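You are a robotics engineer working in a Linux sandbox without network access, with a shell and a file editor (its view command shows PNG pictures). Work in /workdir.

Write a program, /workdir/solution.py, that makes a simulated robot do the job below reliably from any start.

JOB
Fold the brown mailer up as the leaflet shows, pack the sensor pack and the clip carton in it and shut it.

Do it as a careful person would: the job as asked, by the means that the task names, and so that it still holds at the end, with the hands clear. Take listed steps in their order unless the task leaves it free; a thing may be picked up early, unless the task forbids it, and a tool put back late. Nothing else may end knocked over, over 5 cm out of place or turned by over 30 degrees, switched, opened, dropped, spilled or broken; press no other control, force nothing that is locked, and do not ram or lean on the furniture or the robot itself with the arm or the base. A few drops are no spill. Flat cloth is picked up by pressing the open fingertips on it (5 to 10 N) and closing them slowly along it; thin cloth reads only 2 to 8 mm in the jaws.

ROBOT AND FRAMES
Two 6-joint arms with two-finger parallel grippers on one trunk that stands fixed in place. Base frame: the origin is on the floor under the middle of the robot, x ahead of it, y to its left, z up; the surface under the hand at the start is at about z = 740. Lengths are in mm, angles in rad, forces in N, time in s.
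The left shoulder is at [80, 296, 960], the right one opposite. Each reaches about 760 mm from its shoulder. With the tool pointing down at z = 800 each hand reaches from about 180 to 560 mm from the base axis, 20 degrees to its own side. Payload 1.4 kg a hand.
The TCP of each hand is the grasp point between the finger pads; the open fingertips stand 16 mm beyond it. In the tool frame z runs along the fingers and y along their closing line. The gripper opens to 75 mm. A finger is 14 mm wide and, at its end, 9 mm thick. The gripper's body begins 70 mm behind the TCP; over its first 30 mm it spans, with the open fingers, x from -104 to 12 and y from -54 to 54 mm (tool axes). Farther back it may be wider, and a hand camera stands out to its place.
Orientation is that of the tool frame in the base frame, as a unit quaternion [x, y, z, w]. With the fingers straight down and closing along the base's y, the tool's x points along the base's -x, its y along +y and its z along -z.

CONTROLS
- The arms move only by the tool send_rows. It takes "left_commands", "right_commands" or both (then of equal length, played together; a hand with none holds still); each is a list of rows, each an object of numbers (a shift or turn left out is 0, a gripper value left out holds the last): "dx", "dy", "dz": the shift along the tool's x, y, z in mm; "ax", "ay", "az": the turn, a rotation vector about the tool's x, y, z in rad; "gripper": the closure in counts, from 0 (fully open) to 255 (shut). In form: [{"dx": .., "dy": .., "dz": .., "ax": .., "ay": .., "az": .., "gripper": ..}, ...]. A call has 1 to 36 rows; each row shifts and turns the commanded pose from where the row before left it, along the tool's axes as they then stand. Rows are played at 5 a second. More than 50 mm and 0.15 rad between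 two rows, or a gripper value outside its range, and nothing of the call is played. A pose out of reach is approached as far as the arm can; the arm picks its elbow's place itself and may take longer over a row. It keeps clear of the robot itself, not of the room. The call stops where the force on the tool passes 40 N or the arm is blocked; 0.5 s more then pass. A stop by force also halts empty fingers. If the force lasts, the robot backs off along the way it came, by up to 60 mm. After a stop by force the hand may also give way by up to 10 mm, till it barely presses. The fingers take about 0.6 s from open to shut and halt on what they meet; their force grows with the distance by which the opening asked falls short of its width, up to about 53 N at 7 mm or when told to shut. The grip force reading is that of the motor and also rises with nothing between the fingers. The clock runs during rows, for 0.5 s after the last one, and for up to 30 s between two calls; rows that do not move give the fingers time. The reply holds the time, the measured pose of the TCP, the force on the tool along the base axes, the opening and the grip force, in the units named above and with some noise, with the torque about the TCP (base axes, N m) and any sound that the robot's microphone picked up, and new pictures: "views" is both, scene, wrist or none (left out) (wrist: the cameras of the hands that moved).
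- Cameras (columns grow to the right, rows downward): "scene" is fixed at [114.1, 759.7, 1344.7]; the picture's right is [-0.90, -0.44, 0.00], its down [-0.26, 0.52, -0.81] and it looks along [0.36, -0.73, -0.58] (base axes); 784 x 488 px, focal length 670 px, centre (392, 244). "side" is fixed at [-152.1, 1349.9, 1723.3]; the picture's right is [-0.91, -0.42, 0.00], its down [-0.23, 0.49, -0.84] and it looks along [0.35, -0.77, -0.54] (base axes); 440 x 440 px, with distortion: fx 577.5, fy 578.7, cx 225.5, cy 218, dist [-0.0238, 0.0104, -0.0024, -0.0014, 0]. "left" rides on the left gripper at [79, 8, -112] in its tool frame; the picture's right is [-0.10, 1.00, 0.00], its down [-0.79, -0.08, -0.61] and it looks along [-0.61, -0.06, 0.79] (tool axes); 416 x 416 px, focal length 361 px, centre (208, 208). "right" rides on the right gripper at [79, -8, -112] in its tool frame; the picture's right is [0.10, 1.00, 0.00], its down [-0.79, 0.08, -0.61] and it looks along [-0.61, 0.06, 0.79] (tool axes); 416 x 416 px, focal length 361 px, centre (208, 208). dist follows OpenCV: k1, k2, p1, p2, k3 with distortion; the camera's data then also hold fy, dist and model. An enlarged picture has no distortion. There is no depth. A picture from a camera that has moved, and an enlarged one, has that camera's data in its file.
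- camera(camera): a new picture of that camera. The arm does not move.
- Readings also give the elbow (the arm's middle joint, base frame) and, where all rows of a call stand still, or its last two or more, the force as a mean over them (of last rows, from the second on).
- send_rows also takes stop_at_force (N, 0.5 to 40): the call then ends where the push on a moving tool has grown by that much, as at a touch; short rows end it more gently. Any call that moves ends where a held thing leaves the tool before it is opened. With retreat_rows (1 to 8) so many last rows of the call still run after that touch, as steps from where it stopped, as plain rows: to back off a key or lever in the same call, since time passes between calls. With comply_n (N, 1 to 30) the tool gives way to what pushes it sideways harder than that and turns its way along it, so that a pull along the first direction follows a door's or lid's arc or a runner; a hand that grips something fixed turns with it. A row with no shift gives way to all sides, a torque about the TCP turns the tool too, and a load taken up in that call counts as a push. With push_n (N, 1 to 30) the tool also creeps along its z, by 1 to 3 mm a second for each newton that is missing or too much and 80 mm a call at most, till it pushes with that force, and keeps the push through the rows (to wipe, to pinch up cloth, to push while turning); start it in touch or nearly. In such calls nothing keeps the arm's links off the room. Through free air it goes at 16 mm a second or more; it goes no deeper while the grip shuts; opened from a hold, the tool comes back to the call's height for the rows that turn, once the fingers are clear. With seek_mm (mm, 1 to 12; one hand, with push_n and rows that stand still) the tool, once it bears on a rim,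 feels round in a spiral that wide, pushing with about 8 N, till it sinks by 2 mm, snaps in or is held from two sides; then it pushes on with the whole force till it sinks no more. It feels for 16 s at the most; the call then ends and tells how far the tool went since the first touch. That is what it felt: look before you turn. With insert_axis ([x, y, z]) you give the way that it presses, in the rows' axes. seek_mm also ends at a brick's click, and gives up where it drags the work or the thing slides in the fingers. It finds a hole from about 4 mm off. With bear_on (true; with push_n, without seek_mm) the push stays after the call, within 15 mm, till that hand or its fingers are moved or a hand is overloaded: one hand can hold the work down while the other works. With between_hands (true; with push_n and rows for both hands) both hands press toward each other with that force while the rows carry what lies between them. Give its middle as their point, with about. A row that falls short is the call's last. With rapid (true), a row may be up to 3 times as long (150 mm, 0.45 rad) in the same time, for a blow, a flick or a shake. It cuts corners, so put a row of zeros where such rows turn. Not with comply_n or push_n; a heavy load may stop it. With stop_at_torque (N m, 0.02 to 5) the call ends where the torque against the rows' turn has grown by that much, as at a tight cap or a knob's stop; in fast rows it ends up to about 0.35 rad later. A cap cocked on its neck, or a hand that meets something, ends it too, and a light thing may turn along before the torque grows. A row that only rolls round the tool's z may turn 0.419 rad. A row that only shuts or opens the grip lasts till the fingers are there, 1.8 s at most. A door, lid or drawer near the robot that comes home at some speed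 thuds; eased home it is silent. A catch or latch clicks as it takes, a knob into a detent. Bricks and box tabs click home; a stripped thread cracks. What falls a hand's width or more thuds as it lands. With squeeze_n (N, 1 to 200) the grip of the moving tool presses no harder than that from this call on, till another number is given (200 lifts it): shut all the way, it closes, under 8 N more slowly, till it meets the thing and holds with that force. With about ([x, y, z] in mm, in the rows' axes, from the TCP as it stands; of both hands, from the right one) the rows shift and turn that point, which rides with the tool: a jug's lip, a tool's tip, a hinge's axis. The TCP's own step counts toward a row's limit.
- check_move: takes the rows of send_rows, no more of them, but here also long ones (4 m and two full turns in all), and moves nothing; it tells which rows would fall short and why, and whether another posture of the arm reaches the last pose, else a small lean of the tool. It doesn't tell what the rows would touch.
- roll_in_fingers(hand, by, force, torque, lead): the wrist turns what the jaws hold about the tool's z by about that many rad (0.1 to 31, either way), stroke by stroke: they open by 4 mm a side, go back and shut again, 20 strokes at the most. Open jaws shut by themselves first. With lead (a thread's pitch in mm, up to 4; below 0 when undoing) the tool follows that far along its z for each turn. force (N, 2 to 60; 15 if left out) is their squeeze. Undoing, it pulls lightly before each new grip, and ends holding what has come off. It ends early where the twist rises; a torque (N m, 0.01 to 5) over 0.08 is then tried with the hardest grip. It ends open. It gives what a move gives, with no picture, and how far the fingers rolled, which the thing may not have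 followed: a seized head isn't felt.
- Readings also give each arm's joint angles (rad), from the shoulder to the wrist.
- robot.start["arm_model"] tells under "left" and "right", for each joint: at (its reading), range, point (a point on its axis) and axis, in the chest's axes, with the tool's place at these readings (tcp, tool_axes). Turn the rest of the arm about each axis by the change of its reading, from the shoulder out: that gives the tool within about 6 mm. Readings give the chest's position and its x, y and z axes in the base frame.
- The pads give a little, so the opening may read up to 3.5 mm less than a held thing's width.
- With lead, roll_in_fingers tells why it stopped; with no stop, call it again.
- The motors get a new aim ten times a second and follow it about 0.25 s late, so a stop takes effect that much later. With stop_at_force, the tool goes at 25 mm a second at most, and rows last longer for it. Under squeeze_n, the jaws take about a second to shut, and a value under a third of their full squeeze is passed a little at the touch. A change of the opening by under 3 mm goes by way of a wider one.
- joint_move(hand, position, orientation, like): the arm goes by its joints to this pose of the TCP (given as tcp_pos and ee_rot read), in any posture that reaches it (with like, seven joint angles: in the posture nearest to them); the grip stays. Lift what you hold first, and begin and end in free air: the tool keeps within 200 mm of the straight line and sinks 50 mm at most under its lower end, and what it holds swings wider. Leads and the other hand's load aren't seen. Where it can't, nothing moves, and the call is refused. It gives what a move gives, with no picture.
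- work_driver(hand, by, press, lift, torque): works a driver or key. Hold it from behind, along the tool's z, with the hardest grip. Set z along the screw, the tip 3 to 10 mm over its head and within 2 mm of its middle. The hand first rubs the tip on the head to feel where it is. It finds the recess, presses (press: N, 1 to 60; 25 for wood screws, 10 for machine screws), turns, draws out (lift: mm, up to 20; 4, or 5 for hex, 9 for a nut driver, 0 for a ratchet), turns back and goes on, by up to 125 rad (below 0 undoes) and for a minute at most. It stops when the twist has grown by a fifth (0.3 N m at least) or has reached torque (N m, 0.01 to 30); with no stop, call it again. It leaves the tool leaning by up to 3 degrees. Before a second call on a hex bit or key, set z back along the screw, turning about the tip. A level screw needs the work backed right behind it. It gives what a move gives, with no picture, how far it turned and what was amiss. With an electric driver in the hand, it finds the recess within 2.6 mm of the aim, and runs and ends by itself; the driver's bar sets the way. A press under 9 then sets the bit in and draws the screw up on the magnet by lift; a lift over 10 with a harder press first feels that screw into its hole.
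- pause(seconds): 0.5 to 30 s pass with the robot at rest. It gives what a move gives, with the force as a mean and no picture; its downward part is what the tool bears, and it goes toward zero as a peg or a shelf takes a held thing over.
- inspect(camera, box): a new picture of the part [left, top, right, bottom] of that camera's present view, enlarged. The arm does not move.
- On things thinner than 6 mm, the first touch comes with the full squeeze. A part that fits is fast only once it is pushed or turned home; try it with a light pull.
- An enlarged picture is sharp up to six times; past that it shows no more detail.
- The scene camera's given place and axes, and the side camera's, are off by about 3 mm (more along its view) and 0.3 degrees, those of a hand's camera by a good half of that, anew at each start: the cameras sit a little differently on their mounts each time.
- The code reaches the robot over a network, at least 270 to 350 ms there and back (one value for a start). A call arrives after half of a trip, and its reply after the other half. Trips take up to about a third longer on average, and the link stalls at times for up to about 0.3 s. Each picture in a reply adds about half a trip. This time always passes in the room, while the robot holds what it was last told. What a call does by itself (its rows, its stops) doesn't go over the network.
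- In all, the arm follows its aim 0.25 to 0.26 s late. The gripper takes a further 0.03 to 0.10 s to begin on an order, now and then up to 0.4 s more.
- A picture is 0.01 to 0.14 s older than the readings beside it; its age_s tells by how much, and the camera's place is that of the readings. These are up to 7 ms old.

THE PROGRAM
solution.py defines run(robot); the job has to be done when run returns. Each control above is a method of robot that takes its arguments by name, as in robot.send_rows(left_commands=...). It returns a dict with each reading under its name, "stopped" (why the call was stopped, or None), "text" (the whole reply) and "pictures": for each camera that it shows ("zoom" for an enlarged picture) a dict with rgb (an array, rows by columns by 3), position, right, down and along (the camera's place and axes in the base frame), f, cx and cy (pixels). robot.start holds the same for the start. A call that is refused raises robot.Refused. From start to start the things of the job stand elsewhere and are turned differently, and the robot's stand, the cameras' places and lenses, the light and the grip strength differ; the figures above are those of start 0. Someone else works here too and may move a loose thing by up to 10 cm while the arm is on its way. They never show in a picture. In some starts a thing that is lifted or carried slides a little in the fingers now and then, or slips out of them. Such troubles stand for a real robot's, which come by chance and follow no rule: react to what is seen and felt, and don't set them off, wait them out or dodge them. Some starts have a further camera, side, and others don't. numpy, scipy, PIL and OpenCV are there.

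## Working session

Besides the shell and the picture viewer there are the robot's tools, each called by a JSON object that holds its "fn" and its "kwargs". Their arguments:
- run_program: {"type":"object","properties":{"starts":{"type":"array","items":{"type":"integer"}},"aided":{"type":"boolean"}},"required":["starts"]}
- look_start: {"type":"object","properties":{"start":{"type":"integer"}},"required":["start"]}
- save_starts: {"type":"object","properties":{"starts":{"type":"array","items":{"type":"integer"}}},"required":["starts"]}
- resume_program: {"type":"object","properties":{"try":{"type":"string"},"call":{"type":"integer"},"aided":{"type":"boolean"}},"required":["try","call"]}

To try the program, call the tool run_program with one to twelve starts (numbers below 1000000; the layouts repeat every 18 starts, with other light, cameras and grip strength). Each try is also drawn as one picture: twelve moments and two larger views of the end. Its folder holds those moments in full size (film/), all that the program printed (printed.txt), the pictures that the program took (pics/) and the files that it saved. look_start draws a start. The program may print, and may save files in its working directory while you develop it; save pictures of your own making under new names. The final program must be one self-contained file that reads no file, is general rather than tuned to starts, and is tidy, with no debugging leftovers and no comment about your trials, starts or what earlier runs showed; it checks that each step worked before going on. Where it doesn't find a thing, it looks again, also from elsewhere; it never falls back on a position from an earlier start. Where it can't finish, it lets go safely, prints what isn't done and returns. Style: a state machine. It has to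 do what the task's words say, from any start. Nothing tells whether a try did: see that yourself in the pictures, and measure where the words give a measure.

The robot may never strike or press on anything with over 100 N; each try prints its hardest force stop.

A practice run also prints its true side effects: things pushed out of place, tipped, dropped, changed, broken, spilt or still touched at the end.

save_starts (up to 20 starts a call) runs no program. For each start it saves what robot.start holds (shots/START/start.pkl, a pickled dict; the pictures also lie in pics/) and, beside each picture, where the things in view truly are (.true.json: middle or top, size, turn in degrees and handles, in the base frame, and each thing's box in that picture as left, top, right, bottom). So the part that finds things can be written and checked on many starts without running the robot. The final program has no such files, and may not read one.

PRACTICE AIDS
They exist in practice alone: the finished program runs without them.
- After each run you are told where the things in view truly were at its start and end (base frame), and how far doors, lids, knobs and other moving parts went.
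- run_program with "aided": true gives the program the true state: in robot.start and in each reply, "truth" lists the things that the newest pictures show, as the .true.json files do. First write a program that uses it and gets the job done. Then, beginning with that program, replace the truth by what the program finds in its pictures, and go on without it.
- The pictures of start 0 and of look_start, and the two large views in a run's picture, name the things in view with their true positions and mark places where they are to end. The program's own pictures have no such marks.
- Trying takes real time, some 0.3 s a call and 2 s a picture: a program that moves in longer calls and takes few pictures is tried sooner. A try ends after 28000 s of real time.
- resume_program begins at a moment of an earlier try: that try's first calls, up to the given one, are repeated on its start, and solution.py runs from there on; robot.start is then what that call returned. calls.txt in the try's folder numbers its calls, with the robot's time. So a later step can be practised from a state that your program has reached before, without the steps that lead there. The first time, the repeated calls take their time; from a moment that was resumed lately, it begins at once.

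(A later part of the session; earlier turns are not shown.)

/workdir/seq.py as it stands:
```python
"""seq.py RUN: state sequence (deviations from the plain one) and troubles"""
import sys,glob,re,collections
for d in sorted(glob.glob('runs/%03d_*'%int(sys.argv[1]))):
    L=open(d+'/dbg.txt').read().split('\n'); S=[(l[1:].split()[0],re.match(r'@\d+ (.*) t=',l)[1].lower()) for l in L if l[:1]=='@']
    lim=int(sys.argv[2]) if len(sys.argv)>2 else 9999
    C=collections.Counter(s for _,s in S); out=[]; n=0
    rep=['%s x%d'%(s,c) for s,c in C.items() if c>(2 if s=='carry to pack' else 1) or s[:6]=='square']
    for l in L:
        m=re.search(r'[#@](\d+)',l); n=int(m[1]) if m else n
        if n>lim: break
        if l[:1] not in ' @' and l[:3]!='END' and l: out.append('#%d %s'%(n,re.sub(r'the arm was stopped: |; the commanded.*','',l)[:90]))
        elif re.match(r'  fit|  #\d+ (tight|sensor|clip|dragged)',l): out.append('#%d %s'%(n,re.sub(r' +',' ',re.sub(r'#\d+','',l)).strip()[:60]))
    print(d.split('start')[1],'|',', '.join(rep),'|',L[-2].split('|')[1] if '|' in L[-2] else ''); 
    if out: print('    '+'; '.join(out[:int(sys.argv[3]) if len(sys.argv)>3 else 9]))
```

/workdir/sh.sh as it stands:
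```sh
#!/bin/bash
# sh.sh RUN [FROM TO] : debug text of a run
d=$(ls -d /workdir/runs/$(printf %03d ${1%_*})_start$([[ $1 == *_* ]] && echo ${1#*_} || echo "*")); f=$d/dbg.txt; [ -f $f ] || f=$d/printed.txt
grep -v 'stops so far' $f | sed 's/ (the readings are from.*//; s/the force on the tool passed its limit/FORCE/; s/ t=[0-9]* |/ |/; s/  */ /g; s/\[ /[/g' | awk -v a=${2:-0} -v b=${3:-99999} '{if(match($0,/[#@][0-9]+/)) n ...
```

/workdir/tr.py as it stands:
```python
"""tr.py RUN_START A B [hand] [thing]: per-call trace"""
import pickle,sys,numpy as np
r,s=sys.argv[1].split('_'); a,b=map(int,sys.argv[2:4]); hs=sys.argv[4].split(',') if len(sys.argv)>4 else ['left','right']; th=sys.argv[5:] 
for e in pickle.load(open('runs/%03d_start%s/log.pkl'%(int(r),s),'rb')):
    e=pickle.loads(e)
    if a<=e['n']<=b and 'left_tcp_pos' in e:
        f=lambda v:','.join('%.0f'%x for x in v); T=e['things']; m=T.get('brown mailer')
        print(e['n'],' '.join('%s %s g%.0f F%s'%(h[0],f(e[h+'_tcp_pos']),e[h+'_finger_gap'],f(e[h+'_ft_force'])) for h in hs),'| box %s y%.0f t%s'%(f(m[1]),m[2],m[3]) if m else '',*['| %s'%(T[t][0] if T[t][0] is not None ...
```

```bash
cd /workdir && for s in 57 58 59 62 64 65 69; do echo == $s; W=150 ./sh.sh 66_$s | grep -A7 injected | grep -E 'up |back |over |@|fit' | cut -c1-150; done; python3 seq.py 66 | grep -v '^  ' | cut -c1-200; W=150 ./sh.sh 66_56 95 131;  W=150 ./sh.sh 66_59 690 790
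```

```text
== 57
 fit q0.83 err [0.4 -0.2] 0.4 feR-6 iL+7
@540 ROLL SIDE L | 425,-4,-90 f=88 b=91 lid=-38 tL=73 iL=106
 #543 over [-77.4 -10.5 20.9] err[0.1 -1.8 -1.1] F[0.6 0.4 -0.2] g20 | 425,-4,-90 f=88 b=91 lid=-38 tL=73 iL=106
 fit q0.82 err [1. -0.3] -0.5 feR-5 beL+5 iL+6
== 58
 fit q0.87 err [0. -1.] 0.5 beL+6 iL+7
@561 ROLL SIDE L | 427,-9,-91 f=88 b=91 lid=-40 tL=82 iL=97
 #564 over [-77.8 -11.4 22.2] err[0.1 -1.7 0.2] F[-0.6 0.2 0.7] g20 | 427,-9,-91 f=88 b=91 lid=-40 tL=82 iL=97
 fit q0.87 err [0.2 -0.3] -0.1 feL-5
== 59
 fit q0.88 err [0.1 -0.5] 0.2 feR-5 feL+5 beL+5
@535 ROLL SIDE L | 424,-10,-92 f=88 b=91 lid=-41 tL=73 iL=106
 #538 over [-78.5 -9.5 21. ] err[-0.7 -0.8 -1. ] F[-1.2 -1.3 0.9] g20 | 424,-10,-92 f=88 b=91 lid=-41 tL=73 iL=106
 fit q0.89 err [0.1 -0.1] 0.1 beR+5 iR+7 feL-6
== 62
@461 ROLL SIDE R | 422,1,-90 f=88 b=91 lid=-46 tR=73 iR=106 feL=98 beL=94 wL=-2
 #465 back [-80.9 10.9 43.6] err[0.5 -3.8 -3.1] F[1.1 -0.7 4.2] g0 | 422,1,-90 f=88 b=91 lid=-46 tR=73 iR=106 feL=98 beL=94 wL=-2
 #466 over [77.8 -10.9 21.7] err[0.8 -2.5 -0.3] F[-1.8 0.8 0.2] g20 | 422,1,-90 f=88 b=91 lid=-46 tR=73 iR=106 feL=98 beL=94 wL=-2
 fit q0.88 err [-1.2 -0.1] 0.4 feR-5
== 64
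 fit q0.87 err [0.3 -0.4] -0.5 feR+6 beR+7 iR+7 feL+5
@503 ROLL SIDE L | 416,17,-94 f=87 b=91 lid=-40 feL=89 beL=89 oL=51 tL=51 iL=58
 #510 up [-86.4 0.6 44. ] err[-2.2 0.3 1. ] F[-2.3 0.3 -0.7] g72 | 416,17,-94 f=87 b=91 lid=-40 feL=90 beL=90 oL=90 tL=51 iL=58
 #517 over [-87.2 2.6 62.9] err[25.9 6.8 40.9] F[0.2 -1.6 13.1] g20 | 416,-18,-91 f=87 b=91 lid=-41 feL=107 beL=106 oL=58 tL=47 iL=70
== 65
@462 ROLL SIDE R | 422,-0,-91 f=87 b=84 lid=-48 feR=90 beR=89 oR=52 tR=57 iR=56 feL=97 beL=94
 #469 up [83.5 -1.2 44.5] err[0.4 0.5 1.5] F[2.6 -0.9 0.2] g72 | 422,-0,-91 f=87 b=83 lid=-48 feR=95 beR=92 oR=91 tR=56 iR=54 feL=97 beL=96
 #473 back [-62.4 1.1 34.6] err[-4.7 -7.5 -12. ] F[-0.1 1.1 0.7] g0 | 423,25,-95 f=87 b=80 lid=-47 feR=97 beR=92 oR=64 tR=56 iR=54 feL=97 beL=94 z748.
 #477 over [83.8 0.4 61.4] err[-30.3 10.4 39.4] F[-0.2 0.1 12.4] g22 | 427,37,-93 f=87 b=92 lid=-47 feR=97 beR=148 oR=78 tR=5 iR=106 feL=97 beL=94
== 69
 fit q0.88 err [-0.2 -0.7] -0.1 beR+5 iR+8
@520 ROLL SIDE R | 422,6,-91 f=86 b=91 lid=-47 tR=73 iR=105 feL=98 beL=84
 #524 back [-88.1 11. 44. ] err[-0.7 -2.9 -2.6] F[0.6 1.4 4.4] g0 | 422,6,-91 f=86 b=92 lid=-47 tR=73 iR=105 feL=98 beL=84 wL=-3
 #525 over [77.2 -16.7 61.6] err[-0.6 -7.8 39.6] F[2.8 -5.9 17.3] g20 | 422,6,-91 f=86 b=91 lid=-47 tR=73 iR=105 feL=98 beL=84 wL=-2
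56 | raise front wall x5 |  441,144,-114 f=14
57 | square walls r x1, roll side l x2 |  390,-1,-92 f=88 b=91 lid=91 tuck=89 wR=89 wL=89
58 | park clip carton x2, square walls r x1, roll side l x2 |  392,-2,-94 f=88 b=91 lid=91 tuck=89 wR=89 wL=89
59 | square walls r x1, roll side l x2, square box x1 |  389,-5,-94 f=91 b=90 lid=93 tuck=87 wR=89 wL=89
60 | pry front wall x2, carry to pack x4, square walls r x2, roll side r x5, square walls l x2 |  419,0,-90 f=87 b=83 lid=-46 feR=99 beR=94 oR=39 tR=57 iR=56 feL=96 beL=92
62 | pry front wall x2, square walls r x1, roll side r x2, square box x1 |  386,-7,-93 f=90 b=90 lid=92 tuck=87 wR=89 wL=89
64 | carry to pack x3, square walls r x1, roll side l x5 |  414,-2,-90 f=89 b=90 lid=-43 feL=101 beL=93 oL=49 tL=48 iL=58
65 | carry to pack x5, fold ears r x2, square walls r x2, roll side r x4, square walls l x1 |  416,43,-93 f=77 b=78 lid=-46 feR=87 beR=96 oR=36 tR=32 iR=59 feL=96 beL=86
69 | pry front wall x3, carry to pack x3, fold ears r x2, fold ears l x2, square walls r x1, roll side r x5, square walls l x2 |  420,-0,-90 f=69 b=61 lid=-44 feR=100 beR=97 oR=76 tR=28 iR=38 feL=97 b
@98 PRY FRONT WALL | 439,146,-114 
 #98 plan left -35 [-18, 90, 0] 31 50 
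 #98 plan right 35 [-8, 90, -20] 26 31 
 #98 plan left -35 [35, 90, 0] 33 50 
 #98 plan right 35 [18, 90, -20] 24 21 
 #105 edge -1.6 [-34. -109.6 -1.3] err[-0.1 3.3 0.3] F[-1.7 -5.3 2.6] g0 | 440,146,-114 
 #107 pried [-37.6 -68.4 40.6] err[-2.7 22.6 -3.4] F[0.3 -2.5 0.1] g0 | 440,145,-114 f=14
@125 RAISE FRONT WALL | 440,145,-114 f=14
 #125 plan left -35 [35, 90, 0] 33 50 
 #125 plan right 35 [18, 90, -20] 24 21 
 >>#131 stopped in row 3 (left hand): FORCE at 42 N
raise front wall: the arm was stopped: stopped in row 3 (left hand): FORCE at 42 N
 #694 lowered [-64.3 -19.3 80.3] err[5.6 1.9 4.2] F[-0.6 0.3 1. ] g42 | 392,-5,-94 f=87 b=84 lid=58 tuck=62 wR=118 wL=113
 #704 pressed [-28.1 -16.5 68.9] err[0.4 0.7 -2.9] F[0.3 0.9 2.9] g0 | 391,-5,-94 f=87 b=84 lid=88 tuck=54 wR=89 wL=89
@720 TUCK IN | 391,-5,-94 f=87 b=84 lid=61 tuck=54 wR=88 wL=88
 #725 over [2.3 -30.5 94.8] err[2.3 5.5 1.9] F[0.2 -2.3 0.6] g0 | 390,-4,-94 f=87 b=84 lid=56 tuck=112 wR=88 wL=88
 #726 in [2.2 -40.1 64.2] err[2.2 1.6 1. ] F[0.9 -2.5 1.6] g0 | 390,-4,-94 f=87 b=84 lid=74 tuck=107 wR=88 wL=88
@742 PRESS LID | 392,-5,-93 f=87 b=84 lid=74 tuck=94 wR=88 wL=88
 #744 shut [3.8 -34.6 55.9] err[4.4 -4.3 -3.7] F[1.5 -1.4 3.4] g0 | 392,-5,-93 f=87 b=84 lid=98 tuck=81 wR=89 wL=89
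@760 SQUARE BOX | 392,-5,-93 f=87 b=84 lid=98 tuck=81 wR=89 wL=89
 #767 squeezed [0.8 -53.2 44. ] err[0.8 0.8 1.6] F[-0.1 -4.8 0.1] g0 | 389,-5,-94 f=91 b=90 lid=93 tuck=87 wR=89 wL=89 z742.0 t1
 fit q0.93 err [-0.4 -0.6] -0.1 tuck-5
END #785 t=2172 cpu=65 real=5582..7175 | 389,-5,-94 f=91 b=90 lid=93 tuck=87 wR=89 wL=89
```

```bash
cd /workdir && python3 tr.py 66_69 519 527 left,right "right outer wall" "right wall top" "right inner wall" | cut -c1-200; python3 tr.py 66_62 461 467 right "right outer wall" "right wall top" "right inner wall" | cut -c1-200;  W=150 ./sh.sh 66_69 485 545
```

```text
521 l 303,345,947 g0 F0,0,-0 r 304,-340,946 g44 F2,-0,1 | box 423,8,741 y-91 t0 | 89.7 | 73.2 | 105.4
522 l 303,346,947 g0 F-0,-1,-0 r 394,-63,840 g20 F-1,-1,0 | box 423,8,741 y-91 t0 | 89.7 | 73.2 | 105.4
523 l 430,93,836 g0 F-2,1,0 r 394,-63,840 g20 F-1,-1,0 | box 423,8,741 y-91 t0 | 89.7 | 73.2 | 105.4
524 l 430,92,800 g0 F1,-1,4 r 394,-63,840 g20 F-1,-0,-0 | box 423,8,741 y-91 t0 | 89.7 | 73.2 | 105.4
525 l 430,92,800 g0 F1,-0,2 r 402,-63,815 g20 F-6,-3,17 | box 423,8,741 y-91 t0 | 89.7 | 73.2 | 105.4
526 l 430,92,800 g0 F1,-0,3 r 402,-69,815 g4 F-5,-3,18 | box 423,8,741 y-91 t0 | 90.1 | 70.1 | 110.0
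527 l 430,92,799 g0 F1,0,4 r 402,-68,815 g5 F-4,-1,18 | box 423,8,741 y-91 t0 | 90.2 | 69.6 | 104.8
462 r 299,-340,945 g44 F-0,-0,1 | box 422,2,741 y-90 t0 | 89.7 | 73.1 | 105.6
463 r 394,-68,841 g20 F1,0,0 | box 422,2,741 y-90 t0 | 89.7 | 73.1 | 105.6
464 r 394,-68,841 g20 F1,-0,0 | box 422,2,741 y-90 t0 | 89.7 | 73.1 | 105.6
465 r 394,-68,841 g20 F-1,0,-0 | box 422,2,741 y-90 t0 | 89.7 | 73.1 | 105.6
466 r 405,-70,780 g20 F1,2,0 | box 422,2,741 y-90 t0 | 89.7 | 73.2 | 105.5
467 r 403,-73,778 g6 F-1,-1,1 | box 422,4,741 y-91 t0 | 90.3 | 71.6 | 108.6
 #486 up [39.6 -6. 52.6] err[3.3 -0.6 -3.4] F[1.1 -2.5 1.7] g55 | 421,1,-91 f=86 b=83 lid=-47 feR=100 beR=94 oR=91 tR=83 iR=17 feL=98 beL=95
 #488 ear holder 30 
 #490 back [-81. 11.8 45.4] err[-0.3 -1.8 -1.2] F[0.7 0.9 2.9] g0 | 421,1,-91 f=86 b=91 lid=-47 feR=99 beR=95 oR=90 tR=86 iR=14 feL=98 beL=92
 #494 over [76.2 -6.9 24.6] err[-2.4 1.2 2.6] F[-1.1 2.5 0.7] g20 | 421,2,-91 f=87 b=91 lid=-47 feR=92 beR=94 oR=90 tR=102 iR=57 feL=98 beL=94
roll side R: injected
 fit q0.88 err [-0.2 -0.7] -0.1 beR+5 iR+8
@520 ROLL SIDE R | 422,6,-91 f=86 b=91 lid=-47 tR=73 iR=105 feL=98 beL=84
 #522 ear holder 30 
 #524 back [-88.1 11. 44. ] err[-0.7 -2.9 -2.6] F[0.6 1.4 4.4] g0 | 422,6,-91 f=86 b=92 lid=-47 tR=73 iR=105 feL=98 beL=84 wL=-3
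 #525 over [77.2 -16.7 61.6] err[-0.6 -7.8 39.6] F[2.8 -5.9 17.3] g20 | 422,6,-91 f=86 b=91 lid=-47 tR=73 iR=105 feL=98 beL=84 wL=-2
 #526 squeezed [83.9 -16.9 61.8] err[6.2 -8. 39.8] F[3.4 -4.7 17.7] g4 | 422,6,-91 f=86 b=91 lid=-47 tR=70 iR=110 feL=98 beL=84 wL=-2
 >>#529 stopped in row 6 (right hand): the held thing left the tool; the commanded pose is now the measured one
roll side R: the arm was stopped: stopped in row 6 (right hand): the held thing left the tool; the commanded pose is now the measured one
```

```bash
cd /workdir; ls; wc -l src/*
```

```text
__pycache__
an1.py
an2.py
an3.py
an3b.py
an4.py
an5.py
an6.py
b.sh
bb.py
dev
dev_bak_056
dry.py
dry2.py
e1.py
ed.py
ev.py
evi.py
fing.py
geo.py
inj.py
items.py
je.py
je2.py
lg.py
lk.py
mk.sh
mont.py
o1.py
o2.py
o3.py
off.py
off2.py
ortho.py
pics
rect.py
runs
seq.py
setcal.py
sh.sh
shots
si.py
solution.py
src
src_061
src_062
src_063
src_063b
src_065
st.py
start0
summ.py
sv.py
t1.py
t2.py
t3.py
t4.py
t5.py
t6.py
t_w.py
top.py
tr.py
txt.py
v
   160 src/a_arm.py
   192 src/b_hands.py
   186 src/c_model.py
   385 src/d_eyes.py
   131 src/dbg.py
   137 src/e_plan.py
  1011 src/f_job.py
  2202 total
```

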